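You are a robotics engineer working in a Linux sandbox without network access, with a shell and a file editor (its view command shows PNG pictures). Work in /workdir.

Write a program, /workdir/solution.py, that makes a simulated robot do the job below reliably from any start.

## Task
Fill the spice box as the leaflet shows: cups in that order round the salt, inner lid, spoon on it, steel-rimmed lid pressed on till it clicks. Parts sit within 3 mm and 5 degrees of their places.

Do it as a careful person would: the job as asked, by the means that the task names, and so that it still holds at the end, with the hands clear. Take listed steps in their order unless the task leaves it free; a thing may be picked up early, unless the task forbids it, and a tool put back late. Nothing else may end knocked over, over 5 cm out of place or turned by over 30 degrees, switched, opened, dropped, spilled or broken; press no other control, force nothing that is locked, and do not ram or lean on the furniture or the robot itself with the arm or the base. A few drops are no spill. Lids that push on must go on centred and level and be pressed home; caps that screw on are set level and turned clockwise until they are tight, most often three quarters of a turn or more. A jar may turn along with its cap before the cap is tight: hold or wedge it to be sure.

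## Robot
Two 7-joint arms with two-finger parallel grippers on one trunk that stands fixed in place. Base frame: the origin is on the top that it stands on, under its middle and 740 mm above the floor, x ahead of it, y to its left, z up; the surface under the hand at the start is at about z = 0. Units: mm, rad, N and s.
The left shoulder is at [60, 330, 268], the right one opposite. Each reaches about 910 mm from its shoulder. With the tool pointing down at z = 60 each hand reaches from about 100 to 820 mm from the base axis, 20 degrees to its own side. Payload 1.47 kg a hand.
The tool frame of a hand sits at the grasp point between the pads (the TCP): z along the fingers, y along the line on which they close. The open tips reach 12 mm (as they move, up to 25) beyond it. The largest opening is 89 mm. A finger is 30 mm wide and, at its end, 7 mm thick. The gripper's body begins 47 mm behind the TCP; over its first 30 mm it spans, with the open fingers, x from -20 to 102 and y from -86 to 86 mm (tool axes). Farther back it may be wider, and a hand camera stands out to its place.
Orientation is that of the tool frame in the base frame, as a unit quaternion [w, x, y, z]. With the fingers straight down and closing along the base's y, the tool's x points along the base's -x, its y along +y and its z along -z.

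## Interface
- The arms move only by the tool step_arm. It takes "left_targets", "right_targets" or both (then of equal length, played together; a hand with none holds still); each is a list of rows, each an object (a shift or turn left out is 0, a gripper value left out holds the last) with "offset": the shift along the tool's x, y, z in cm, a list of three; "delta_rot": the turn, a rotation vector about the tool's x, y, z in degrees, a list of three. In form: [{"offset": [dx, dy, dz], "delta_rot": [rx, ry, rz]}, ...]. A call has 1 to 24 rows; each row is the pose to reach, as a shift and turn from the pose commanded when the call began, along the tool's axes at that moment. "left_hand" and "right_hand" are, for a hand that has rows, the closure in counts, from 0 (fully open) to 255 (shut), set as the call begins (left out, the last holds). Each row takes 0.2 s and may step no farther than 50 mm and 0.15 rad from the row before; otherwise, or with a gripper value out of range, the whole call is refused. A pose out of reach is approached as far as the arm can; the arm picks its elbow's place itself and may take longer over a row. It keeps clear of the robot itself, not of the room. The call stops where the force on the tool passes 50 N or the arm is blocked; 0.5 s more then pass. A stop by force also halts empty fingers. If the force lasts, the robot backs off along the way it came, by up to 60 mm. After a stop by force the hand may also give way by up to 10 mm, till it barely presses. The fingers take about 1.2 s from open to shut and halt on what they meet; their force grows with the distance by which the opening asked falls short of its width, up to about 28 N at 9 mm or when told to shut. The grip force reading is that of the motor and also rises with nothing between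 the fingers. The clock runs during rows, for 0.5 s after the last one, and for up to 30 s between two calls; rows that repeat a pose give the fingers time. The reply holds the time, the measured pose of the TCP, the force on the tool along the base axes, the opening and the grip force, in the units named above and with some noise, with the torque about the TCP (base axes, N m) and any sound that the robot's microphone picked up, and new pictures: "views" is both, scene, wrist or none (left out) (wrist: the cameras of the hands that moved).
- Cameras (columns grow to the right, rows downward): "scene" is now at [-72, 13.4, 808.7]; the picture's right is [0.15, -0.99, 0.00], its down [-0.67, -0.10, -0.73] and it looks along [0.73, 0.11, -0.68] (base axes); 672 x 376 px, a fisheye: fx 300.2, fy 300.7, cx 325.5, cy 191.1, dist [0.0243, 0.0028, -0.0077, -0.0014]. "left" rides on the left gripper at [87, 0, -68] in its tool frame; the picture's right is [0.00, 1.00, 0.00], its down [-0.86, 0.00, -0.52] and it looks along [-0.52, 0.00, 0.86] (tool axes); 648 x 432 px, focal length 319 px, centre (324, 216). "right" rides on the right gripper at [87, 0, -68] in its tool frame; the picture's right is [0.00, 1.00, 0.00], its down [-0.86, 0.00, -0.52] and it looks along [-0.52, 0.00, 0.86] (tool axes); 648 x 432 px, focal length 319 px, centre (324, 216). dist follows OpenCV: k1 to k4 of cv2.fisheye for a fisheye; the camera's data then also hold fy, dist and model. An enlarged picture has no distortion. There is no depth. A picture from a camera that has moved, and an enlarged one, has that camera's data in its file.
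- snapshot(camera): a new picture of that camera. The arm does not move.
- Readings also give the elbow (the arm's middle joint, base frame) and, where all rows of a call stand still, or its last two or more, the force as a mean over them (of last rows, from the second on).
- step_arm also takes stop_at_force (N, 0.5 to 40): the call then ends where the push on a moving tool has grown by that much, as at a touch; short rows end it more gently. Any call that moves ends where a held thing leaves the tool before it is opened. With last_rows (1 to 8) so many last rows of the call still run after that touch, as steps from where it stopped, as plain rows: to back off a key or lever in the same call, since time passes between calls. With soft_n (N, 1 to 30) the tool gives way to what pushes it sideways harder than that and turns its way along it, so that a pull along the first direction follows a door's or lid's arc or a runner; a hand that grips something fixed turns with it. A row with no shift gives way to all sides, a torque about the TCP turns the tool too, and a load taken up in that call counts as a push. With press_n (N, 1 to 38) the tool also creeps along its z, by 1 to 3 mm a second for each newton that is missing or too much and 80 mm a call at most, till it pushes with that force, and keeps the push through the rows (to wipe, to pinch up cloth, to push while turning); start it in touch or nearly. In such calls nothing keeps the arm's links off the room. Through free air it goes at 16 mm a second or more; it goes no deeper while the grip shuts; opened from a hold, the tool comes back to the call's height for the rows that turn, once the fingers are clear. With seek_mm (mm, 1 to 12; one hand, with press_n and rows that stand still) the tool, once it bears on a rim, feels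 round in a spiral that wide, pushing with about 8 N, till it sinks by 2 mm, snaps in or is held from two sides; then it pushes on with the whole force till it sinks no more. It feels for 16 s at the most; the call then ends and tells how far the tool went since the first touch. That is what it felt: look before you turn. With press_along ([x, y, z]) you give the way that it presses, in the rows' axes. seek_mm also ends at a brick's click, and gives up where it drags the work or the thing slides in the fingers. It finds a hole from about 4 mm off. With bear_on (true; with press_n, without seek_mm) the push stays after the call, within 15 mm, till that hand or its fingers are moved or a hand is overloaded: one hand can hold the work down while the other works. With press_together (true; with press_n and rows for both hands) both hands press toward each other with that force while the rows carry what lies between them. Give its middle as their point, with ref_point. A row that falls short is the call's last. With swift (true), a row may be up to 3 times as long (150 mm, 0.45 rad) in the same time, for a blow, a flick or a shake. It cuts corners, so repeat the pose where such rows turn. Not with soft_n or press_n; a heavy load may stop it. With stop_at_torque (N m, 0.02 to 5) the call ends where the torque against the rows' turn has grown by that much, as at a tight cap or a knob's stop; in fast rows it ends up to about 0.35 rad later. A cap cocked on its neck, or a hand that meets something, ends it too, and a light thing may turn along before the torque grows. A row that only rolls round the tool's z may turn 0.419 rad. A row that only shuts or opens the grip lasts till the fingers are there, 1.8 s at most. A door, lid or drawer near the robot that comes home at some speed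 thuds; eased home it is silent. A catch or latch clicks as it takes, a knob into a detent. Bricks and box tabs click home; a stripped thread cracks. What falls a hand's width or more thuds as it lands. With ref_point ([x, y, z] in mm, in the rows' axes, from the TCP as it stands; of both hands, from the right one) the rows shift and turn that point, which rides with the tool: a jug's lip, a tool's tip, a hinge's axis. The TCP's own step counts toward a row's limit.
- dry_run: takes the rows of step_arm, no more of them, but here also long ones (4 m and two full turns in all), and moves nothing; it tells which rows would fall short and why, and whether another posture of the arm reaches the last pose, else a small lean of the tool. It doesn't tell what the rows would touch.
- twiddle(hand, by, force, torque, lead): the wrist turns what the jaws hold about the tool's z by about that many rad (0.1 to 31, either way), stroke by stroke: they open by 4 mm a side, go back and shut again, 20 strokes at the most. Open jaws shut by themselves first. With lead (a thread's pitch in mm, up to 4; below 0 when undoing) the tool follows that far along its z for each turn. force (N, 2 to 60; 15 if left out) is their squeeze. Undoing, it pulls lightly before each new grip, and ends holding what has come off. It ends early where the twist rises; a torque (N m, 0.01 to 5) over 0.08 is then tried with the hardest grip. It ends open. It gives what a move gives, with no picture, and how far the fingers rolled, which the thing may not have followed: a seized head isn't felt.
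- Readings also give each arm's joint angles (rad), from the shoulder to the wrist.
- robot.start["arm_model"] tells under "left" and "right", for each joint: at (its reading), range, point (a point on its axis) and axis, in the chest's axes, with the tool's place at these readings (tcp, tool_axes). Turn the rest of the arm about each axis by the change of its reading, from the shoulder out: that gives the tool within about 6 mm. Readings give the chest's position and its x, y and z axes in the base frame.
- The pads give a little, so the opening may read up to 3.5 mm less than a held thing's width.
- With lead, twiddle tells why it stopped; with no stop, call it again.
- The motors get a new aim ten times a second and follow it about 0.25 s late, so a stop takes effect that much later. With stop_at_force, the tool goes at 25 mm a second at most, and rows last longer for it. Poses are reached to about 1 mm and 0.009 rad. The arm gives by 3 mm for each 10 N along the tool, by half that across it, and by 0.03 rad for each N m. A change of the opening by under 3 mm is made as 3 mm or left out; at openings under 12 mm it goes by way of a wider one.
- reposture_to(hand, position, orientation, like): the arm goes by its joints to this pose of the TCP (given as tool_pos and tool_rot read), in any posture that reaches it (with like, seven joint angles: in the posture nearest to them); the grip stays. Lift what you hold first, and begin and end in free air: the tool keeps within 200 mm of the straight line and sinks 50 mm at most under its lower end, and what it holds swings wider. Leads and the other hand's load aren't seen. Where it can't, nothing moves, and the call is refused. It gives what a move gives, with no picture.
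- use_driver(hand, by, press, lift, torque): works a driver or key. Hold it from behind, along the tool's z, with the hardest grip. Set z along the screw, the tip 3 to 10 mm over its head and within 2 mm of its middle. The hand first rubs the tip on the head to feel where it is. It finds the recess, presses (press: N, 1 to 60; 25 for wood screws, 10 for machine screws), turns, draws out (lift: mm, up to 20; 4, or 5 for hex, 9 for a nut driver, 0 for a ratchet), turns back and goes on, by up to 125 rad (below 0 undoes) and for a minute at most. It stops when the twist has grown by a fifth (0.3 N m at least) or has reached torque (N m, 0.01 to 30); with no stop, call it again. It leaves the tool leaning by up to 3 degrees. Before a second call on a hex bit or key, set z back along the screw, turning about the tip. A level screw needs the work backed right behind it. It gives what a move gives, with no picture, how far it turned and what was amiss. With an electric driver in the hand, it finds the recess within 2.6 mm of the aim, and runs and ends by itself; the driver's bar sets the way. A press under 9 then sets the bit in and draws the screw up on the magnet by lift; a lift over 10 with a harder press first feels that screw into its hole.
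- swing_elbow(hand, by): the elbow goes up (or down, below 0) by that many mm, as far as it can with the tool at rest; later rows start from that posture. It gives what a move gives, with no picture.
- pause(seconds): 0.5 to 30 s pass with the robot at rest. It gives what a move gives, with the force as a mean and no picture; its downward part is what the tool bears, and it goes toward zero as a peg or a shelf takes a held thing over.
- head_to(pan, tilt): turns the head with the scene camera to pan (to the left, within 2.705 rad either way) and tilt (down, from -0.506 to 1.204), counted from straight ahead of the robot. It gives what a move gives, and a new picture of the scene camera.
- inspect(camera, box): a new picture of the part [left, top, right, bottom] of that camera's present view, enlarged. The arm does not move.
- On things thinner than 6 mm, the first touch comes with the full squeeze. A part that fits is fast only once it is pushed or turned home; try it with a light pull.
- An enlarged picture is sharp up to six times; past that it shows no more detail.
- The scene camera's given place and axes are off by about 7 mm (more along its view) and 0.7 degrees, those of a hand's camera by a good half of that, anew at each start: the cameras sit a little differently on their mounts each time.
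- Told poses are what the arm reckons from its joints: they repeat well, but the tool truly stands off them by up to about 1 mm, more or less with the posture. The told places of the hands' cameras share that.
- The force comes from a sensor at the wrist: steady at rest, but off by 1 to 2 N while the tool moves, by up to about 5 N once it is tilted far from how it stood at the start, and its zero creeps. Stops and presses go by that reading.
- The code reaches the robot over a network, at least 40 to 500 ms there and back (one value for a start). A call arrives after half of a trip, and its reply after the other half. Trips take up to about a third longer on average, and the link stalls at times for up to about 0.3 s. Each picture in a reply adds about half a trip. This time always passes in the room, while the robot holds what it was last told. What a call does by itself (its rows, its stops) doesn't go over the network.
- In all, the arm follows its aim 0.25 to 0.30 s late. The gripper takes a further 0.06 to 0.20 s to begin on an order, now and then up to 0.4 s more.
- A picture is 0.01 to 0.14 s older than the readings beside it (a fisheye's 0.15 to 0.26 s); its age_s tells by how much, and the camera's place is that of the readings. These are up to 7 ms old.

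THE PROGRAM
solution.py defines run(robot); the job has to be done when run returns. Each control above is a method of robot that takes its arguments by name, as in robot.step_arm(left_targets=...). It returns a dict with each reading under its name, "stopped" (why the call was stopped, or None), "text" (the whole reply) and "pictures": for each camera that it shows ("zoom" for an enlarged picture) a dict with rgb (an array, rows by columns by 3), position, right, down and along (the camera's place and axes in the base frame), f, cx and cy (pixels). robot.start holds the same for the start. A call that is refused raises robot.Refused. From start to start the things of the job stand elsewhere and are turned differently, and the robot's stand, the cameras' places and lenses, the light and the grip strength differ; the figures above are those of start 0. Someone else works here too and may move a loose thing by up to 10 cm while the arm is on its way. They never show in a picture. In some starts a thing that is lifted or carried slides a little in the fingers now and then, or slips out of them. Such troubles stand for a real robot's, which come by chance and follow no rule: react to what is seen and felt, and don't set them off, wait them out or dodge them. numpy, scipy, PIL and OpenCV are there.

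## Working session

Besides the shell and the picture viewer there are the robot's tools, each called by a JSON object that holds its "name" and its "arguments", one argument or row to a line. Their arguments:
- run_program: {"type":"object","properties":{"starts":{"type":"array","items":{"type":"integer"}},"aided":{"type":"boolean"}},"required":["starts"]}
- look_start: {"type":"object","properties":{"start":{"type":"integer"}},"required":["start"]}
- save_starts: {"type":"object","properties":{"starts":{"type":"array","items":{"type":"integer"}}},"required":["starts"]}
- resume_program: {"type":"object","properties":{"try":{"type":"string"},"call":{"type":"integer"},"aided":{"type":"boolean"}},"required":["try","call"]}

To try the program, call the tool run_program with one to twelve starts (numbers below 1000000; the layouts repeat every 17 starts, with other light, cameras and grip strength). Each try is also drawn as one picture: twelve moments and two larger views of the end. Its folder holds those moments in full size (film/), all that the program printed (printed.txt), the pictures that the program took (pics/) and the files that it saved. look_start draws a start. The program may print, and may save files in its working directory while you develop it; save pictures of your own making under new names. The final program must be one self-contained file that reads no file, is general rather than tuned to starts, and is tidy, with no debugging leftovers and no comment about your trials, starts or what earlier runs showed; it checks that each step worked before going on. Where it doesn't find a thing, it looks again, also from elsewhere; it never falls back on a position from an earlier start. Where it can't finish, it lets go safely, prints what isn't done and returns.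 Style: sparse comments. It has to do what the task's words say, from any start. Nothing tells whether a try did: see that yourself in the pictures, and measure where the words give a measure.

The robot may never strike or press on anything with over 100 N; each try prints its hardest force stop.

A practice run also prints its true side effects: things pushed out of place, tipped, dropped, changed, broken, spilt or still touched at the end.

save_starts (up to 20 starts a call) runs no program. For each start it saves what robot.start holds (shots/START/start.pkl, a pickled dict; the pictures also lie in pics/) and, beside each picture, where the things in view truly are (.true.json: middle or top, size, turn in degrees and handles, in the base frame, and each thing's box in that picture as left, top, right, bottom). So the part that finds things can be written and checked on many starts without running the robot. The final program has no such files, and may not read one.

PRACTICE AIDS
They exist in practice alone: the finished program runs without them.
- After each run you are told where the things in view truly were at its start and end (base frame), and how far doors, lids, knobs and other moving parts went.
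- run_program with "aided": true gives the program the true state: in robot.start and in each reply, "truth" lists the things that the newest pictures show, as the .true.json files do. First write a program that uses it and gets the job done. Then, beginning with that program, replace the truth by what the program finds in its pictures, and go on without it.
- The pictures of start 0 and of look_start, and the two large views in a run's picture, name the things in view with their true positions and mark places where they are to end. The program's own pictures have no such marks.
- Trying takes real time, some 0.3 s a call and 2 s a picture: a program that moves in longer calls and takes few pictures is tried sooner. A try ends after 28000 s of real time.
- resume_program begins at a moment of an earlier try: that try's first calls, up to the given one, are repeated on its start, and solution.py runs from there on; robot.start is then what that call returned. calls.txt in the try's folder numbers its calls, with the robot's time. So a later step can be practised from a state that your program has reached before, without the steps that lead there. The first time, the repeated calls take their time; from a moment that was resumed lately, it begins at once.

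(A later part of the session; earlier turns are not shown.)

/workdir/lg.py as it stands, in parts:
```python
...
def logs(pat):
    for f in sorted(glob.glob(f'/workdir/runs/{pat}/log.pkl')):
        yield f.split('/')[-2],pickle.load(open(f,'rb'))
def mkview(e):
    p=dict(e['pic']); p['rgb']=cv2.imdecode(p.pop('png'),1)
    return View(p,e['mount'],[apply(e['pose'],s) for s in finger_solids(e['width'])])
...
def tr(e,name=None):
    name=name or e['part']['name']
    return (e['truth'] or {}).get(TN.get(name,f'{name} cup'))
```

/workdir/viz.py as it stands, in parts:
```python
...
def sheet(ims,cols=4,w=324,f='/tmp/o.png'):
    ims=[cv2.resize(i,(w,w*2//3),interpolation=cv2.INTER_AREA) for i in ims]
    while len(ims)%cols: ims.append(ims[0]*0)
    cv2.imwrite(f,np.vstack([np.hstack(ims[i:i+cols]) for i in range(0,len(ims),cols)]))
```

```bash
cd /workdir && cat src/i_job.py
```

```text
# ---------------------------------------------------------------- the job

def mismatch(cup, colour):
    """How unlike each spice a cup's filling looks."""
    looks = np.array([look for _, look in SPICES.values()])
    return (((colour - looks) / [0.05, 0.05, 0.3, 0.25]) ** 2).sum(1) + 50 * (cup.big != (np.arange(9) == 0))


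class Job:
    def __init__(self, robot):
        self.robot = robot
        self.hands = [Hand(robot, 'left'), Hand(robot, 'right')]
        self.room = Room([hand.kin.shoulder for hand in self.hands])
        self.cups, self.others = [], [InnerLid(), Spoon(), OuterLid()]
        self.placed = []
        self.busy = list(self.hands)
        self.holding = None
        self.clicked = False

    # ------------------------------------------------------------ getting about

    def rise(self, hand, height):
        if hand.pose[2, 3] < height - 10:
            hand.follow([shifted(hand.pose, (height - hand.pose[2, 3]) * UP)])

    def swing(self, hand, pose, posture):
        """One move by the joints, if its way is clear."""
        _, _, tcp, rot = hand.kin.forward(np.linspace(hand.q, posture, 25))
        gaps = self.room.gap(apply(frame(tcp, rot), tool_outline(hand.width)))
        if gaps.min() < min(25, gaps[0] - 2, gaps[-1] - 2):
            print('   swing not clear', gaps.round(0))  #DBG
            return False
        try:
            hand.jump(pose, posture)
        except self.robot.Refused as refusal:
            print('   refused', hand.name, pose[:3, 3].round(0), posture.round(1), str(refusal)[:60])  #DBG
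            return False
        return np.linalg.norm(hand.pose - pose) < 6

    def travel(self, hand, pose, posture=None):
        """Brings an empty hand to a pose in free air, with the other arm out of the way."""
        if posture is None:
            (posture,), (ok,) = hand.kin.postures(pose[None])
            if not ok:
                return False
        for other in [other for other in self.busy if other is not hand]:
            self.park(other)
        self.busy = [hand]
        self.rise(hand, HOVER)
        if self.swing(hand, pose, posture):
            return True
        self.rise(hand, HIGH)
        high = shifted(pose, (HIGH - pose[2, 3]) * UP)
        (upper,), (ok,) = hand.kin.solve(high[None], posture[None])
        for end in (None, hand.pose, pose):
            if end is not None:
                angle = np.clip(bearing(end[:3, 3] - hand.kin.shoulder), -45, 45)
                via = frame((hand.kin.shoulder + 300 * heading(angle)) * [1, 1, 0] + HIGH * UP, tool_frame(angle))
                if not self.swing(hand, via, hand.kin.postures(via[None])[0][0]):
                    continue
            if self.swing(hand, pose, posture):
                return True
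            if ok and pose[2, 3] < HIGH - 50 and self.swing(hand, high, upper):
                hand.follow([pose])
                return np.linalg.norm(hand.pose - pose) < 6
        return False

    def park(self, hand):
        side = np.sign(hand.kin.shoulder[1])
        self.busy = [hand]
        self.travel(hand, frame([250, side * 500, HIGH], tool_frame(side * 45)))
        self.busy = []

    def look_down(self, hand, eye, side, pitch=CAMERA_PITCH):
        rot = tool_frame(side, pitch)
        return hand.look() if self.travel(hand, frame(eye - rot @ CAMERA, rot)) else None

    def nearest_hand(self, point):
        return min(self.hands, key=lambda hand: flat(point - hand.kin.shoulder))

    # ------------------------------------------------------------ finding things

    def overviews(self, stands):
        for hand, (x, y, side) in itertools.product(self.hands, stands):
            sense = np.sign(hand.kin.shoulder[1])
            view = self.look_down(hand, np.array([x, sense * y, 480]), sense * side)
            if view is not None:
                yield hand, view

    def note_cups(self, hand, view):
        for spot in Cup().spots(view):
            if any(flat(spot - view.onto(cup.pos, 25)) < 30 and cup.quality > 0.8 for cup in self.cups):
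                continue
            close = hand.zoom(view, spot, 68)
            cup = Cup().search(close, spot, 42)
            print('   spot', spot.round(0), cup.pos.round(0), round(cup.tilt), cup.big, round(cup.quality, 2))  #DBG
            same = [other for other in self.cups if flat(other.pos - cup.pos) < 35]
            if cup.quality > max([cup.enough] + [other.quality for other in same]):
                colours = [cup.colour_in(close)] + [other.colour for other in same]
                cup.colour = next((colour for colour in colours if colour is not None), None)
                self.cups = [other for other in self.cups if other not in same] + [cup]

    def calibrate(self, hand):
        for offset in (0, 25):
            middle = self.room.box[:3] * [1, 1, 0]
            ahead, views = bearing(middle - hand.kin.shoulder) + offset, []
            for side, pitch, out, height in ((-120, 5, 90, 265), (0, 0, 150, 215), (120, 5, 90, 265), (40, 25, 40, 330)):
                views.append(self.look_down(hand, middle + out * heading(ahead + side) + height * UP, ahead + side, pitch))
            quality, box = calibrate([view for view in views if view is not None], self.room.box)
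            print('calibrate', hand.name, round(quality, 2), box.round(2), hand.mount.round(2))  #DBG
            if quality > 0.5:
                self.room.box = box
                return
            hand.mount[:] = 0
            view = self.look_down(hand, middle + 450 * UP, ahead, 20)
            quality, box = find_box(view, levels=LEVELS) if view else (0, None)
            if quality > 0.55:
                self.room.box = box
        raise Trouble('the box could not be measured')

    def survey(self):
        for hand in self.hands:
            self.rise(hand, HIGH)
        room, views, measured = self.room, [], False
        for stands in (((350, 220, -90), (350, 340, 90)), ((330, 80, -30), (300, 430, 0), (400, 200, 60)),
                       ((280, 150, -130), (420, 420, -60), (280, 400, 130))):
            for hand, view in self.overviews(stands):
                views.append(view)
                self.note_cups(hand, view)
                if room.box is None:
                    quality, box = find_box(view, levels=(-8, 0, 8))
                    room.box = box if quality > 0.6 else None
            room.map_out(views)
            if room.box is None or room.leaflet is None:
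                continue
            if not measured:
                for hand in self.hands[::-1]:
                    self.calibrate(hand)
                measured = True
            for part in self.others:
                found = [part.search(view, spot, 20) for view in views for spot in part.spots(view) if self.on_table(spot)]
                best = max(found, key=lambda f: f.quality, default=part)
                part.pose, part.quality = best.pose, best.quality
                print(part.name, best.quality, best.pose is not None and best.pos.round(0))  #DBG
            self.cups = sorted((cup for cup in self.cups if self.on_table(cup.pos)), key=lambda cup: -cup.quality)[:9]
            if len(self.cups) == 9 and all(part.quality > 0.65 for part in self.others):
                break
        if not measured:
            raise Trouble('the box or the leaflet was not found')
        room.parts = self.cups + [part for part in self.others if part.quality > part.enough]

    def on_table(self, point):
        return flat(point - self.room.box[:3]) > BOX_RADIUS and self.room.leaflet_gap(point[None] * [1, 1, 0] + 25 * UP)[0] > 0

    def name_cups(self):
        known = [cup for cup in self.cups if cup.colour is not None]
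        costs = np.array([mismatch(cup, cup.colour) for cup in known]).reshape(-1, 9)
        for row, column in zip(*linear_sum_assignment(costs)):
            known[row].name = list(SPICES)[column]
            print('  ', known[row].name, known[row].pos.round(0), round(known[row].tilt), np.sort(costs[row])[:2].round(0), costs[row, column].round(0))  #DBG

    def sighting(self, hand, view, part, spot, within):
        """The part as it shows near a spot; its quality is 0 if it does not."""
        if not view.shows(spot[None])[0]:
            return Part()
        close = view if isinstance(part, Lid) else hand.zoom(view, spot, part.radius + within + 10)
        floors = (0, BOARD)
        if flat(spot - self.room.box[:3]) < BOX_RADIUS:
            floors = self.room.box[2] + np.array([SEAT, TRAY, SEAT + CUP_HEIGHT] if isinstance(part, Cup)
                                                 else [SEAT + CUP_HEIGHT, BOX_HEIGHT])
        found = part.search(close, spot, within, floors)
        found.view = close
        print('   see', part.name, found.pos.round(1), round(found.tilt, 1), round(found.quality, 2))  #DBG
        if found.quality < part.enough:
            return Part()
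        if isinstance(part, Cup):
            colour = found.colour_in(close)
            if colour is not None and part.name:
                costs = dict(zip(SPICES, mismatch(found, colour)))
                print('      colour', colour.round(2), round(costs[part.name]), np.sort(list(costs.values()))[:2].round(0))  #DBG
                found.quality = 1.0 * (costs[part.name] < min(costs.values()) + 2)
            elif any(np.linalg.norm(found.pos - other.pos) < 30 for other in self.cups if other is not part):
                return Part()
            elif colour is not None:
                found.colour = colour
        return found

    def recognise(self, hand, view, part, radius):
        """Takes over the best sighting of the part where it was or within some distance."""
        best = self.sighting(hand, view, part, part.pos, 24)
        if best.quality < part.enough + 0.12:
            known = [view.onto(cup.pos, 25) for cup in self.cups if cup is not part and radius < 1000]
            for spot in sorted(part.spots(view), key=lambda spot: flat(spot - part.pos)):
                if best.quality < 0.85 and flat(spot - part.pos) < radius and all(flat(spot - at) > 15 for at in known):
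                    best = max(best, self.sighting(hand, view, part, spot, 32), key=lambda found: found.quality)
        if best.quality:
            vars(part).update(vars(best))
        return best.quality > 0

    def locate(self, hand, part):
        """Finds a part again: from where the hand is, then from above, then anywhere."""
        if self.recognise(hand, hand.look(), part, 150):
            return
        hand = self.nearest_hand(part.pos)
        out = part.pos - hand.kin.shoulder
        for side in (0, 70, -70):
            eye = (hand.kin.shoulder + np.clip(flat(out) + 70, 300, 560) * heading(bearing(out))) * [1, 1, 0] + 400 * UP
            view = self.look_down(hand, eye, bearing(out) + side, 20)
            if view and self.recognise(hand, view, part, 350):
                return
        for hand, view in self.overviews(((350, 220, -90), (350, 340, 90))):
            if self.recognise(hand, view, part, 2000):
                return
        raise Trouble(f'the {part.name or "cup"} was not found again')

    def confirm(self, hand, part):
        """Looks whether a part that was just let go sits in its place, and else where it is."""
        view = hand.look()
        if isinstance(part, Spoon):
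            self.see_box(view)
        part.pose = self.home(part)
        found = part.fitted([hand.zoom(view, part.pos, part.radius + 15) if not isinstance(part, Lid) else view], SEATED)
        print('   confirm', (found.pos - part.pos).round(1), round(found.tilt, 1), round(found.quality, 2))  #DBG
        if found.quality < 0.85 * part.enough or not self.is_home(found):
            self.locate(hand, part)

    def see_box(self, view):
        filled = [SPICES[part.name][0] for part in self.placed if isinstance(part, Cup)]
        quality, box = fit_box(view, self.room.box, filled)
        if quality < 0.45:
            quality, box = find_box(view, filled, self.room.box)
        print('   box', round(quality, 2), box is not None and box.round(2))  #DBG
        if quality >= 0.45:
            self.room.box = box
            for part in self.placed:
                part.pose = self.home(part)
        return quality >= 0.45

    # ------------------------------------------------------------ where things go

    def home(self, part):
        box = self.room.box
        level = SEAT + CUP_HEIGHT
        if isinstance(part, Cup):
            return frame(wells(box)[SPICES[part.name][0]] + (level - CUP_HEIGHT / 2 - TRAY) * UP)
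        if isinstance(part, Spoon):
            angle = box[3] + 45 * SPOON_WELL
            return frame(box[:3] + SPOON_OFFSET * heading(angle) + (level + LID_SHEET) * UP, turn((angle + 90) * UP))
        return frame(box[:3] + (level if isinstance(part, InnerLid) else LID_SEAT) * UP)

    def is_home(self, part):
        if part.name is None or isinstance(part, OuterLid) and not self.clicked:
            return False
        off = np.linalg.inv(self.home(part)) @ part.pose
        askew = isinstance(part, Spoon) and abs(bearing(off[:3, 0])) > 3.5
        return flat(off[:3, 3]) < part.slack and abs(off[2, 3]) < 4.5 and part.tilt < 6 and not askew

    def gap_below(self, part, setting):
        """How far above its seat a part has to be let go for the fingertips to stay clear of what is there."""
        if isinstance(part, Lid):
            return 0.0
        if isinstance(part, Spoon):
            floor = SEAT + CUP_HEIGHT + LID_SHEET
        else:
            well = SPICES[part.name][0]
            crowded = well < 8 and any(SPICES[cup.name][0] in ((well + 1) % 8, (well - 1) % 8) for cup in self.placed)
            floor = SEAT + CUP_HEIGHT if crowded else TRAY
        return max(0.0, self.room.box[2] + floor + 0.5 - apply(setting, tool_outline(part.width))[:, 2].min())

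    def settings_at_home(self, part, grip):
        place = self.home(part)
        tool, out = place @ grip, bearing(place[:3, 3] - self.room.box[:3])
        if isinstance(part, Spoon):
            sides = [(0, side_of(tool))]
        elif isinstance(part, Cup) and not part.big:
            sides = [(way / 120 + abs(off) / 30, out + way + off) for way in (0, 180) for off in (0, -12, 12)]
        else:
            sides = [(0, side) for side in range(0, 360, 30)]
        for cost, side in sides:
            setting = turned(tool, place[:3, 3], side - side_of(tool))
            gap = self.gap_below(part, setting)
            if gap < CUP_HOLD + 5.5 and between(setting[:3, 2], -UP) < 26:
                yield cost + max(gap - CUP_HOLD, 0) / 3, place, setting

    def settings_aside(self, part, grip, spots, tilts):
        """Ways to leave a cup on a bare spot; from a small tilt it drops onto its foot, from a large one onto its side."""
        outline = tool_outline(part.width + 20)
        for (rank, spot), tilt in itertools.product(enumerate(spots), tilts):
            if abs(between(grip[:3, 2], -UP) - tilt) > 62 or tilt and between(grip[:3, 2], -UP) < 30:
                continue
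            rot = turn(-np.sign(grip[2, 0]) * tilt * grip[:3, 1])
            place = frame(spot - (part.outline() @ rot[2]).min() * UP, rot)
            settings = turned(place @ grip, spot, np.arange(0, 360, 45))
            gaps = np.minimum(*(self.room.gap(apply(poses, outline), part, BOARD) for poses in (settings, backed(settings, 50))))
            outward = bearing(spot - self.nearest_hand(spot).kin.shoulder)
            for setting in settings[gaps > 9]:
                place = setting @ np.linalg.inv(grip)
                askew = abs(wrap(bearing(place[:3, 2]) - outward)) / 60 * (tilt > 60)
                yield rank / 3 + (tilt - tilts[0]) / 12 + askew, place, setting

    def plans(self, part):
        """Moves to the part's place, and moves that stand a cup on a bare spot or at least bring it there; best first."""
        options = list(holds(self.room, self.hands, part))
        goals = [(True, 0, 40, lambda grip: self.settings_at_home(part, grip))] if part.name and not part.lying else []
        if isinstance(part, Cup):
            spots = self.room.free_spots(part)
            goals.append((False, 5 + 8 * part.detours, 14, lambda grip: self.settings_aside(part, grip, spots, (0, 12, 24))))
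            if part.lying:
                goals.append((False, 10 + 16 * part.detours, 10, lambda grip: self.settings_aside(part, grip, spots, (83, 95, 107))))
        found = [(move.cost + extra, final, move) for final, extra, count, settings in goals
                 for hand, some in options for move in moves(self.room, hand, some[:count], part, settings)]
        return [(final, move) for _, final, move in sorted(found, key=lambda plan: plan[0])]

    # ------------------------------------------------------------ moving things

    def approach(self, part):
        """Brings a hand over the part, with a move that the arm can carry through."""
        failed = []
        for final, move in self.plans(part):
            hand = move.hand
            alike = [abs(move.posture - other.posture) for other in failed if other.hand is hand]
            if len(failed) > 11 or any(a.max() < 0.1 for a in alike) or sum(a[:6].max() < 0.3 for a in alike) > 1:
                continue
            print(' plan', part.name, final, hand.name, round(move.cost, 1), 'side', round(float(side_of(move.grasp))), 'lean', round(between(move.grasp[:3, 2], -UP)), move.posture.round(1))  #DBG
            if self.travel(hand, move.hover, move.posture):
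                if hand.reaches([backed(move.grasp, 40), move.grasp, *move.path, move.setting]):
                    return final, move
                print('   out of reach', self.robot.dry_run(**hand.rows([backed(move.grasp, 40), move.grasp, *move.path, move.setting]))['text'][:300])  #DBG
            failed.append(move)
        raise Trouble(f'no way to take the {part.name or "cup"}')

    def take(self, part, move, planned):
        """Looks once more from close by, shuts the fingers on the part and gives the grip in the part's frame."""
        hand = move.hand
        hand.follow([backed(self.follow_up(move.grasp, planned, part), 45)], opening=part.width + 36)
        view = hand.look()
        close = view if isinstance(part, Lid) else hand.zoom(view, part.pos, part.radius + 15)
        found = part.fitted([part.view, close], UPRIGHT if part.tilt < 2 and not isinstance(part, Spoon) else FREE)
        print('   near', found.pos.round(1), round(found.tilt, 1), round(found.quality, 2))  #DBG
        if found.quality < 0.8 * part.enough:
            raise Trouble(f'the {part.name or "cup"} is not where it was')
        part.pose = found.pose
        grasp = self.follow_up(move.grasp, planned, part)
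        hand.follow([backed(grasp, 32)], opening=part.width + 20)
        if hand.follow([grasp], step=5, stop_at_force=4) and np.linalg.norm(hand.pose[:3, 3] - grasp[:3, 3]) > 5:
            raise Trouble('the fingers met something')
        hand.grip(0)
        print('   grip', hand.width, (np.linalg.inv(grasp) @ hand.pose)[:3, 3].round(1))  #DBG
        if not -4 - 5 * part.lying < hand.width - part.width < 2.5:
            raise Trouble(f'the fingers missed the {part.name or "cup"}')
        self.holding = hand, part
        return np.linalg.inv(part.pose) @ hand.pose

    @staticmethod
    def follow_up(grasp, planned, part):
        """A grasp moved along with the part, whose turn about its own axis doesn't count if it is round."""
        rot = part.pose[:3, :3] @ planned[:3, :3].T
        if not isinstance(part, Spoon):
            rot = turn(between(planned[:3, 2], part.pose[:3, 2]) * unit(np.cross(planned[:3, 2], part.pose[:3, 2])))
        return frame(part.pos, rot) @ shifted(grasp, -planned[:3, 3])

    def carry(self, hand, part, grip, poses, **options):
        """Moves a held part and checks that it is still there."""
        stopped = hand.follow(poses, **options)
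        part.pose = hand.pose @ np.linalg.inv(grip)
        if hand.width < part.width * 0.7 or 'held thing' in (stopped or ''):
            self.holding = None
            part.pose = shifted(part.pose, (25 - part.pos[2]) * UP)
            raise Trouble(f'the {part.name or "cup"} slipped out of the fingers')

    def see_grip(self, hand, view, part):
        """How the part sits in the fingers now."""
        found = part.in_hand(view, hand.pose[:3, :3])
        change = np.linalg.inv(hand.pose) @ found.pose - np.linalg.inv(hand.pose) @ part.pose  #DBG
        print('   in hand', change[:3, 3].round(1), round(between(found.pose[:3, 2], part.pose[:3, 2]), 1), round(found.quality, 2))  #DBG
        if found.quality > 0.8 * part.enough:
            part.pose = found.pose
        if not isinstance(part, Lid):
            view.hide(apply(part.pose, part.outline()))
        return np.linalg.inv(part.pose) @ hand.pose

    def line_up(self, part, move):
        """Finds the tool pose that brings the part home, from pictures taken right above the place."""
        hand = move.hand
        for _ in range(3):
            view = hand.look()
            grip = self.see_grip(hand, view, part)
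            self.see_box(view)
            place = self.home(part)
            setting = place @ grip
            if not isinstance(part, Spoon):
                setting = turned(setting, place[:3, 3], wrap(side_of(move.setting) - side_of(setting)))
            above = over(setting, place, part)
            if flat(above[:3, 3] - hand.pose[:3, 3]) < 12:
                return grip, setting, above
            self.carry(hand, part, grip, [above])
        raise Trouble('the box does not stay where it is')

    def put_in(self, part, move):
        """Lowers a part into its place; where it meets an edge, it is tried again a little to either side."""
        hand = move.hand
        for nudge in (0, 2.2, -2.2, 0):
            grip, setting, above = self.line_up(part, move)
            aside = nudge * heading(side_of(setting))
            setting, above = shifted(setting, aside), shifted(above, aside)
            gap = self.gap_below(part, setting)
            entry = shifted(setting, (gap + part.entry) * UP)
            self.carry(hand, part, grip, [above, entry])
            self.carry(hand, part, grip, [entry])
            self.carry(hand, part, grip, [shifted(setting, (gap or -3) * UP)], step=2.5, stop_at_force=3)
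            short = hand.pose[2, 3] - setting[2, 3] - gap
            print('   down', round(short, 1), round(gap, 1), bool(hand.reply['stopped']), (hand.pose - setting)[:2, 3].round(1), hand.reply[hand.name + '_wrist_force'])  #DBG
            if short < (2.5 if gap else 4):
                return
            self.carry(hand, part, grip, [above])
        raise Trouble(f'the {part.name} does not go into its place')

    def put_aside(self, part, move, grip):
        self.carry(move.hand, part, grip, [shifted(move.setting, 22 * UP)])
        self.carry(move.hand, part, grip, [move.hand.pose])
        self.carry(move.hand, part, grip, [shifted(move.setting, -4 * UP)], step=2.5, stop_at_force=3)
        print('   aside', (move.hand.pose - move.setting)[:3, 3].round(1))  #DBG

    def press_home(self, hand):
        for force in (15, 25, 36):
            if not hand.clicked:
                hand.read(self.robot.step_arm(**hand.rows([hand.pose] * 8), press_n=force))
                print('   press', force, hand.pose[:3, 3].round(1), hand.reply[hand.name + '_wrist_force'], hand.clicked)  #DBG
        self.clicked = hand.clicked

    def let_go(self, hand, width):
        hand.grip(width + 12)
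        self.holding = None
        hand.follow([backed(hand.pose, 40)])
        hand.follow([backed(hand.pose, max(HOVER + 15 - hand.pose[2, 3], 0) / max(-hand.pose[2, 2], 0.6))], opening=89)

    def shift(self, part):
        """One attempt to bring a part to its place, or to a spot from which that is easier."""
        for _ in range(5):
            final, move = self.approach(part)
            planned = part.pose
            self.locate(move.hand, part)
            if self.is_home(part):
                return
            change = np.linalg.inv(move.grasp) @ self.follow_up(move.grasp, planned, part)
            still = np.linalg.norm(move.hand.pose - move.hover) < 6
            if still and np.linalg.norm(change[:3, 3]) < 16 and np.linalg.norm(turn_of(change[:3, :3])) < 8:
                break
        else:
            raise Trouble(f'the {part.name or "cup"} could not be lined up')
        hand = move.hand
        grip = self.take(part, move, planned)
        self.carry(hand, part, grip, [backed(hand.pose, 20)], step=10)
        self.carry(hand, part, grip, move.path, step=35)
        if final:
            hand.clicked = False
            self.put_in(part, move)
            if isinstance(part, OuterLid):
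                self.press_home(hand)
            self.let_go(hand, part.width)
            self.confirm(hand, part)
        else:
            part.detours += 1
            self.put_aside(part, move, grip)
            self.let_go(hand, part.width)
            self.locate(hand, part)

    def recover(self):
        """Sets down what is still held and lifts the hands."""
        if self.holding:
            hand, part = self.holding
            hand.follow([shifted(hand.pose, (25 - hand.pose[2, 3]) * UP)], step=5, stop_at_force=3)
            self.let_go(hand, part.width)
        for hand in self.busy:
            if hand.width < 85 or hand.pose[2, 3] < HOVER - 10:
                self.let_go(hand, max(hand.width - 6, 0))

    def work_on(self, part, done):
        lost = False
        for _ in range(7):
            try:
                if lost:
                    self.locate(self.busy[0], part)
                if not done():
                    self.shift(part)
                if done():
                    return
                lost = False
            except Trouble as trouble:
                print('Trying again:', trouble)
                self.recover()
                lost = True
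        raise Trouble(f'the {part.name or "cup"} could not be placed')

    def fill(self):
        self.survey()
        self.name_cups()
        for cup in self.cups:
            self.work_on(cup, lambda: cup.colour is not None)
        self.name_cups()
        parts = {part.name: part for part in self.room.parts}
        for name in self.steps():
            if name not in parts:
                raise Trouble(f'the {name} was not found')
            self.work_on(parts[name], lambda: self.is_home(parts[name]))
            self.placed.append(parts[name])
            print('DONE', name, self.busy[0].reply['t'], (parts[name].pos - self.home(parts[name])[:3, 3]).round(1))  #DBG

    def steps(self):
        return list(SPICES) + [part.name for part in self.others]


def run(robot):
    job = Job(robot)
    try:
        job.fill()
    except (Trouble, robot.Refused) as trouble:
        print(f'Stopped, because {trouble}. Not done:', ', '.join(job.steps()[len(job.placed):]))
    job.recover()
    for hand in list(job.busy):
        job.park(hand)
```

```bash
cd /workdir && cat lg.py viz.py t26.py dev.py ed.py dbg/rec.py dbg/inject.py inj.sh build.sh pl.sh; du -sh runs; df -h /workdir | tail -1
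```

```text
from viz import *
TN={'inner lid':'flat inner lid','spoon':'brass spice spoon','steel-rimmed lid':'deep window lid'}
def logs(pat):
    for f in sorted(glob.glob(f'/workdir/runs/{pat}/log.pkl')):
        yield f.split('/')[-2],pickle.load(open(f,'rb'))
def mkview(e):
    p=dict(e['pic']); p['rgb']=cv2.imdecode(p.pop('png'),1)
    return View(p,e['mount'],[apply(e['pose'],s) for s in finger_solids(e['width'])])
def mkpart(e):
    d=e['part']; p=Cup(d['big']) if d['kind']=='Cup' else globals()[d['kind']]()
    p.pose=d['pose']; p.name=d['name']; return p
def tr(e,name=None):
    name=name or e['part']['name']
    return (e['truth'] or {}).get(TN.get(name,f'{name} cup'))
from dev import *
from util import load
def draw(view,part,im=None,S=1):
    im=np.ascontiguousarray((255*(view.rgb/255)**0.7).astype('u1')[...,::-1]) if im is None else im
    c,k,f=part.edges(part.pose,view); a,s=support(view,c,k,f)
    for uv,ok,si in zip(view.project(c[:,:3]),a,s):
        if si: cv2.circle(im,(int(uv[0]*16),int(uv[1]*16)),24,(0,255,0) if ok else (0,0,255),-1,cv2.LINE_AA,4)
    cv2.putText(im,f'{part.quality:.2f} t{part.tilt:.0f} z{part.pos[2]:.0f}',(5,25),0,.8,(0,255,255),2)
    return im
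def sheet(ims,cols=4,w=324,f='/tmp/o.png'):
    ims=[cv2.resize(i,(w,w*2//3),interpolation=cv2.INTER_AREA) for i in ims]
    while len(ims)%cols: ims.append(ims[0]*0)
    cv2.imwrite(f,np.vstack([np.hstack(ims[i:i+cols]) for i in range(0,len(ims),cols)]))
from lg import *
# usage: run name t0 step count  -> refit each sighting picture, compare with truth
ims=[]
for a in sys.argv[1:]:
  run,name,t0,n=a.split(':')
  for r,L in logs(run):
    k=0
    for e in L:
        if e['part'] and (e['part']['name'] or '').startswith(name) and e['t']>float(t0) and k<int(n):
            p=mkpart(e); t=tr(e); v=mkview(e)
            if not t or (e['stack'][0]=='zoom')==isinstance(p,Lid) or not v.shows(np.array([t['centre']]))[0]: continue
            if e['stack'][0]=='zoom' and np.linalg.norm(v.project(np.array(t['centre']))-v.size/2)>150: continue
            c=np.array(t['centre']); k+=1
            f=p.search(v,c-UP*(p.height/2 if isinstance(p,Lid) else 0),24); print(r[9:],e['t'],e['stack'][1:4],t['centre'],t['tilt'],'fit',f.pos.round(0),round(f.tilt),round(f.quality,2)); ims.append(draw(v,f))
sheet(ims,4,480)
import glob,pickle,time,sys
for _f in sorted(glob.glob('/workdir/src/*.py')): exec(compile(open(_f).read(),_f,'exec'))
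np.set_printoptions(precision=2,suppress=True,linewidth=170)
def datasets(sel=None):
    for f in sorted(glob.glob('/workdir/runs/0[01][09]_start*/data.pkl')):
        s=int(f.split('start')[1].split('/')[0])
        if sel is None or s in sel: yield s,pickle.load(open(f,'rb'))
def fs(pos,rot,opening=88.7):
    return [apply(frame(pos,rot),s) for s in finger_solids(opening)]
def sub(f,a,b):
    f='/workdir/src/'+f; s=open(f).read(); assert s.count(a)==1,(f,a,s.count(a)); open(f,'w').write(s.replace(a,b))
def cut(f,a,b,new):
    f='/workdir/src/'+f; s=open(f).read(); i=s.index(a); k=s.index(b,i) if b else len(s); open(f,'w').write(s[:i]+new+s[k:])


# ---- development recorder
import sys, pickle, traceback
_LOG, _TRUTH = [], {}
class _Spy:
    def __init__(self, robot):
        self._r = robot
    def __getattr__(self, name):
        f = getattr(self._r, name)
        if name in ('start', 'Refused'):
            return f
        def call(**kw):
            r = f(**kw)
            if r.get('truth') is not None:
                tr = r['truth']
                _TRUTH['now'] = {t['name']: t for t in (tr if isinstance(tr, list) else tr.get('things', []))}
            if r.get('stopped') and 'as much as was asked' not in r['stopped']:
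                print('   STOP', r['stopped'][:200])
            for line in r['text'].split('\n'):
                if line.startswith('heard'):
                    print('   ', line)
            return r
        return call
_view = Hand.view
def _spy_view(self, picture):
    f, names, part = sys._getframe(1), [], None
    while f is not None and f.f_code.co_name != 'run':
        names.append(f.f_code.co_name)
        if part is None and isinstance(f.f_locals.get('part'), Part):
            part = f.f_locals['part']
        f = f.f_back
    pic = {k: v for k, v in picture.items() if k != 'rgb'}
    pic['png'] = cv2.imencode('.png', picture['rgb'], [cv2.IMWRITE_PNG_COMPRESSION, 1])[1]
    _LOG.append(dict(stack=names, pic=pic, hand=self.name, pose=self.pose, width=self.width, mount=self.mount.copy(), truth=_TRUTH.get('now'),
                     part=part and dict(kind=type(part).__name__, name=part.name, pose=part.pose, big=getattr(part, 'big', None)),
                     box=_TRUTH['job'].room.box, placed=[p.name for p in _TRUTH['job'].placed], t=self.reply['t']))
    return _view(self, picture)
Hand.view = _spy_view
_init = Job.__init__
def _spy_init(self, robot):
    _TRUTH['job'] = self
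    _init(self, robot)
Job.__init__ = _spy_init
_run = run
def run(robot):
    np.set_printoptions(suppress=True, linewidth=200)
    try:
        _run(_Spy(robot))
    except Exception:
        traceback.print_exc(file=sys.stdout)
    pickle.dump(_LOG, open('log.pkl', 'wb'))
    print(' ' * 3000)

# ---- development: let go in mid-carry
_carry, _work, _done = Job.carry, Job.work_on, set()
def _inj_carry(self, hand, part, grip, poses, **o):
    rng = np.random.default_rng(int(hand.reply['t'] * 10))
    if len(poses) == 11 and part.name and part.name not in _done:
        _done.add(part.name)
        if rng.random() < (P_CUP if isinstance(part, Cup) else P_OTHER):
            k = int(rng.integers(*K_RANGE))
            hand.follow(poses[:k], step=35)
            hand.follow(poses[k:k + 2], step=35, opening=part.width + 16)
            print('INJECT', part.name, k, hand.reply['t'])
            part.pose = hand.pose @ np.linalg.inv(grip)
            self.holding = None
            part.pose = shifted(part.pose, (25 - part.pos[2]) * UP)
            raise Trouble('injected slip')
    return _carry(self, hand, part, grip, poses, **o)
def _inj_work(self, part, done):
    try:
        _work(self, part, done)
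    except Trouble as t:
        print('FAILED', part.name, t)
        self.recover()
        raise
Job.carry, Job.work_on = _inj_carry, _inj_work
#!/bin/bash
cd /workdir; ./build.sh; echo "P_CUP, P_OTHER, K_RANGE = $1, $2, ($3, $4)" >> solution.py; cat dbg/inject.py >> solution.py
#!/bin/bash
cd /workdir
if [ "$1" = final ]; then cat src/*.py | grep -v '#DBG' > solution.py; else cat src/*.py dbg/rec.py > solution.py; fi
wc -l solution.py
#!/bin/bash
# compact log of a run
awk '{k=$0; if(k==prev){next} prev=k; print}' runs/$1/printed.txt | cut -c1-150
5.0G	runs
/dev/vda        252G  6.5G   75G   8% /
```

```bash
cd /workdir && cat t25.py; python3 t25.py '019_*' | cut -c1-200
```

```text
from lg import *
import re
for r,L in logs(sys.argv[1]):
    txt=open(f'runs/{r}/printed.txt').read()
    for m in re.finditer(r'INJECT (.*) (\d+) ([\d.]+)\n',txt):
        n,t=m.group(1),float(m.group(3)); T=[(tr(e,n),e['box']) for e in L if e['t']>t+0.6 and tr(e,n)]
        rest=txt[m.end():]; d=re.search(r'(DONE|FAILED) '+n+r' (.*)',rest)
        tries=rest[:d.start()].count('Trying') if d else -1
        c=np.array(T[0][0]['centre']) if T else None
        print(r[9:],n[:9],'k',m.group(2),'rel box',T and (c[:2]-T[0][1][:2]).round(0),'r',T and round(flat(c-T[0][1][:3])),'z',T and c[2],'tilt',T and T[0][0]['tilt'],d and d.group(1),tries,d and (round(float(d.group(2).split()[0])-t) if d.group(1)=='DONE' else ''))
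120 cardamom k 7 rel box [ 55. -51.] r 75 z 67.0 tilt 6 DONE 2 87
120 inner lid k 2 rel box [ 80. 221.] r 235 z 22.0 tilt 0 DONE 1 24
120 spoon k 3 rel box [  11. -290.] r 291 z 18.0 tilt 0 DONE 2 37
120 steel-rim k 3 rel box [ 126. -170.] r 212 z 55.0 tilt 11 FAILED 7 
121 salt k 6 rel box [ 43. 275.] r 279 z 32.0 tilt 0 DONE 1 31
121 red lenti k 5 rel box [-17. 195.] r 196 z 34.0 tilt 24 DONE 1 28
121 inner lid k 3 rel box [ 73. 189.] r 202 z 22.0 tilt 0 DONE 2 39
121 steel-rim k 6 rel box [ 52. -81.] r 97 z 69.0 tilt 19 FAILED 7 
122 salt k 3 rel box [-130.  182.] r 223 z 29.0 tilt 0 DONE 1 61
122 spoon k 4 rel box [  19. -258.] r 258 z 18.0 tilt 0 DONE 3 53
123 urad dal k 2 rel box [-107. -379.] r 394 z 32.0 tilt 84 DONE 1 69
123 cumin see k 2 rel box [117.  67.] r 135 z 29.0 tilt 0 DONE 1 29
123 spoon k 2 rel box [  -6. -346.] r 346 z 21.0 tilt 82 FAILED 7 
124 salt k 2 rel box [-262.  270.] r 376 z 17.0 tilt 180 FAILED 6 
125 chilli po k 7 rel box [-189.  281.] r 339 z 17.0 tilt 180 DONE 1 94
125 mustard s k 7 rel box [-56. 111.] r 124 z 33.0 tilt 89 DONE 3 103
125 coriander k 5 rel box [ -29. -152.] r 155 z 32.0 tilt 84 DONE 1 63
125 red lenti k 5 rel box [-86.  87.] r 122 z 35.0 tilt 93 DONE 3 280
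125 cumin see k 6 rel box [13. 17.] r 22 z 67.0 tilt 0 DONE 1 41
125 inner lid k 6 rel box [ 55. 115.] r 127 z 62.0 tilt 25 FAILED 7 
126 coriander k 2 rel box [ -61. -186.] r 196 z 29.0 tilt 0 DONE 1 28
126 inner lid k 6 rel box [ 57. 112.] r 125 z 62.0 tilt 25 FAILED 7 
127 turmeric k 6 rel box [-219. -147.] r 264 z 17.0 tilt 180 DONE 1 104
127 red lenti k 2 rel box [-174.   78.] r 191 z 17.0 tilt 0 DONE 2 47
127 cumin see k 2 rel box [150.  78.] r 168 z 32.0 tilt 84 DONE 1 67
127 inner lid k 4 rel box [ 68. 151.] r 166 z 52.0 tilt 18 FAILED 7 
128 salt k 2 rel box [-28. 302.] r 303 z 35.0 tilt 16 FAILED 6 
129 chilli po k 3 rel box [-211.   32.] r 214 z 20.0 tilt 84 FAILED 7 
```

```bash
cd /workdir && cat > t27.py <<'E'
from lg import *
cases=[('019_start120','steel',543),('019_start121','steel',565),('019_start125','inner',912),('019_start126','inner',409),('019_start127','inner',592)]
def frames(run,name,t0):
    for r,L in logs(run):
        for e in L:
            if e['part'] and (e['part']['name'] or '').startswith(name) and e['t']>t0+0.6 and tr(e):
                yield e
if __name__=='__main__':
  ims=[]
  for run,name,t0 in cases:
    E=list(frames(run,name,t0)); print(run,len(E),tr(E[0]))
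    seen=[]
    for e in E:
        if any(np.linalg.norm(e['pose']-p)<30 for p in seen): continue
        seen.append(e['pose'])
        if len(seen)<=3:
            v=mkview(e); ims.append(np.ascontiguousarray((255*(v.rgb/255)**0.7).astype('u1')[...,::-1]))
    while len(ims)%3: ims.append(ims[0]*0)
  sheet(ims,3,520)
E
python3 t27.py
```

```text
019_start120 222 {'name': 'deep window lid', 'centre': [467.0, -321.0, 55.0], 'size': [214.0, 214.0, 48.0], 'yaw': 95.0, 'tilt': 11, 'foot_top_z': [4.0, 106.0]}
019_start121 48 {'name': 'deep window lid', 'centre': [392.0, -131.0, 69.0], 'size': [214.0, 214.0, 48.0], 'yaw': -62.0, 'tilt': 19, 'foot_top_z': [9.0, 128.0]}
019_start125 66 {'name': 'flat inner lid', 'centre': [407.0, 47.0, 62.0], 'size': [197.0, 197.0, 21.0], 'yaw': -115.0, 'tilt': 25, 'foot_top_z': [10.0, 113.0]}
019_start126 48 {'name': 'flat inner lid', 'centre': [396.0, -38.0, 62.0], 'size': [197.0, 197.0, 21.0], 'yaw': -106.0, 'tilt': 25, 'foot_top_z': [6.0, 118.0]}
019_start127 48 {'name': 'flat inner lid', 'centre': [408.0, 101.0, 52.0], 'size': [197.0, 197.0, 21.0], 'yaw': -106.0, 'tilt': 18, 'foot_top_z': [8.0, 96.0]}
```

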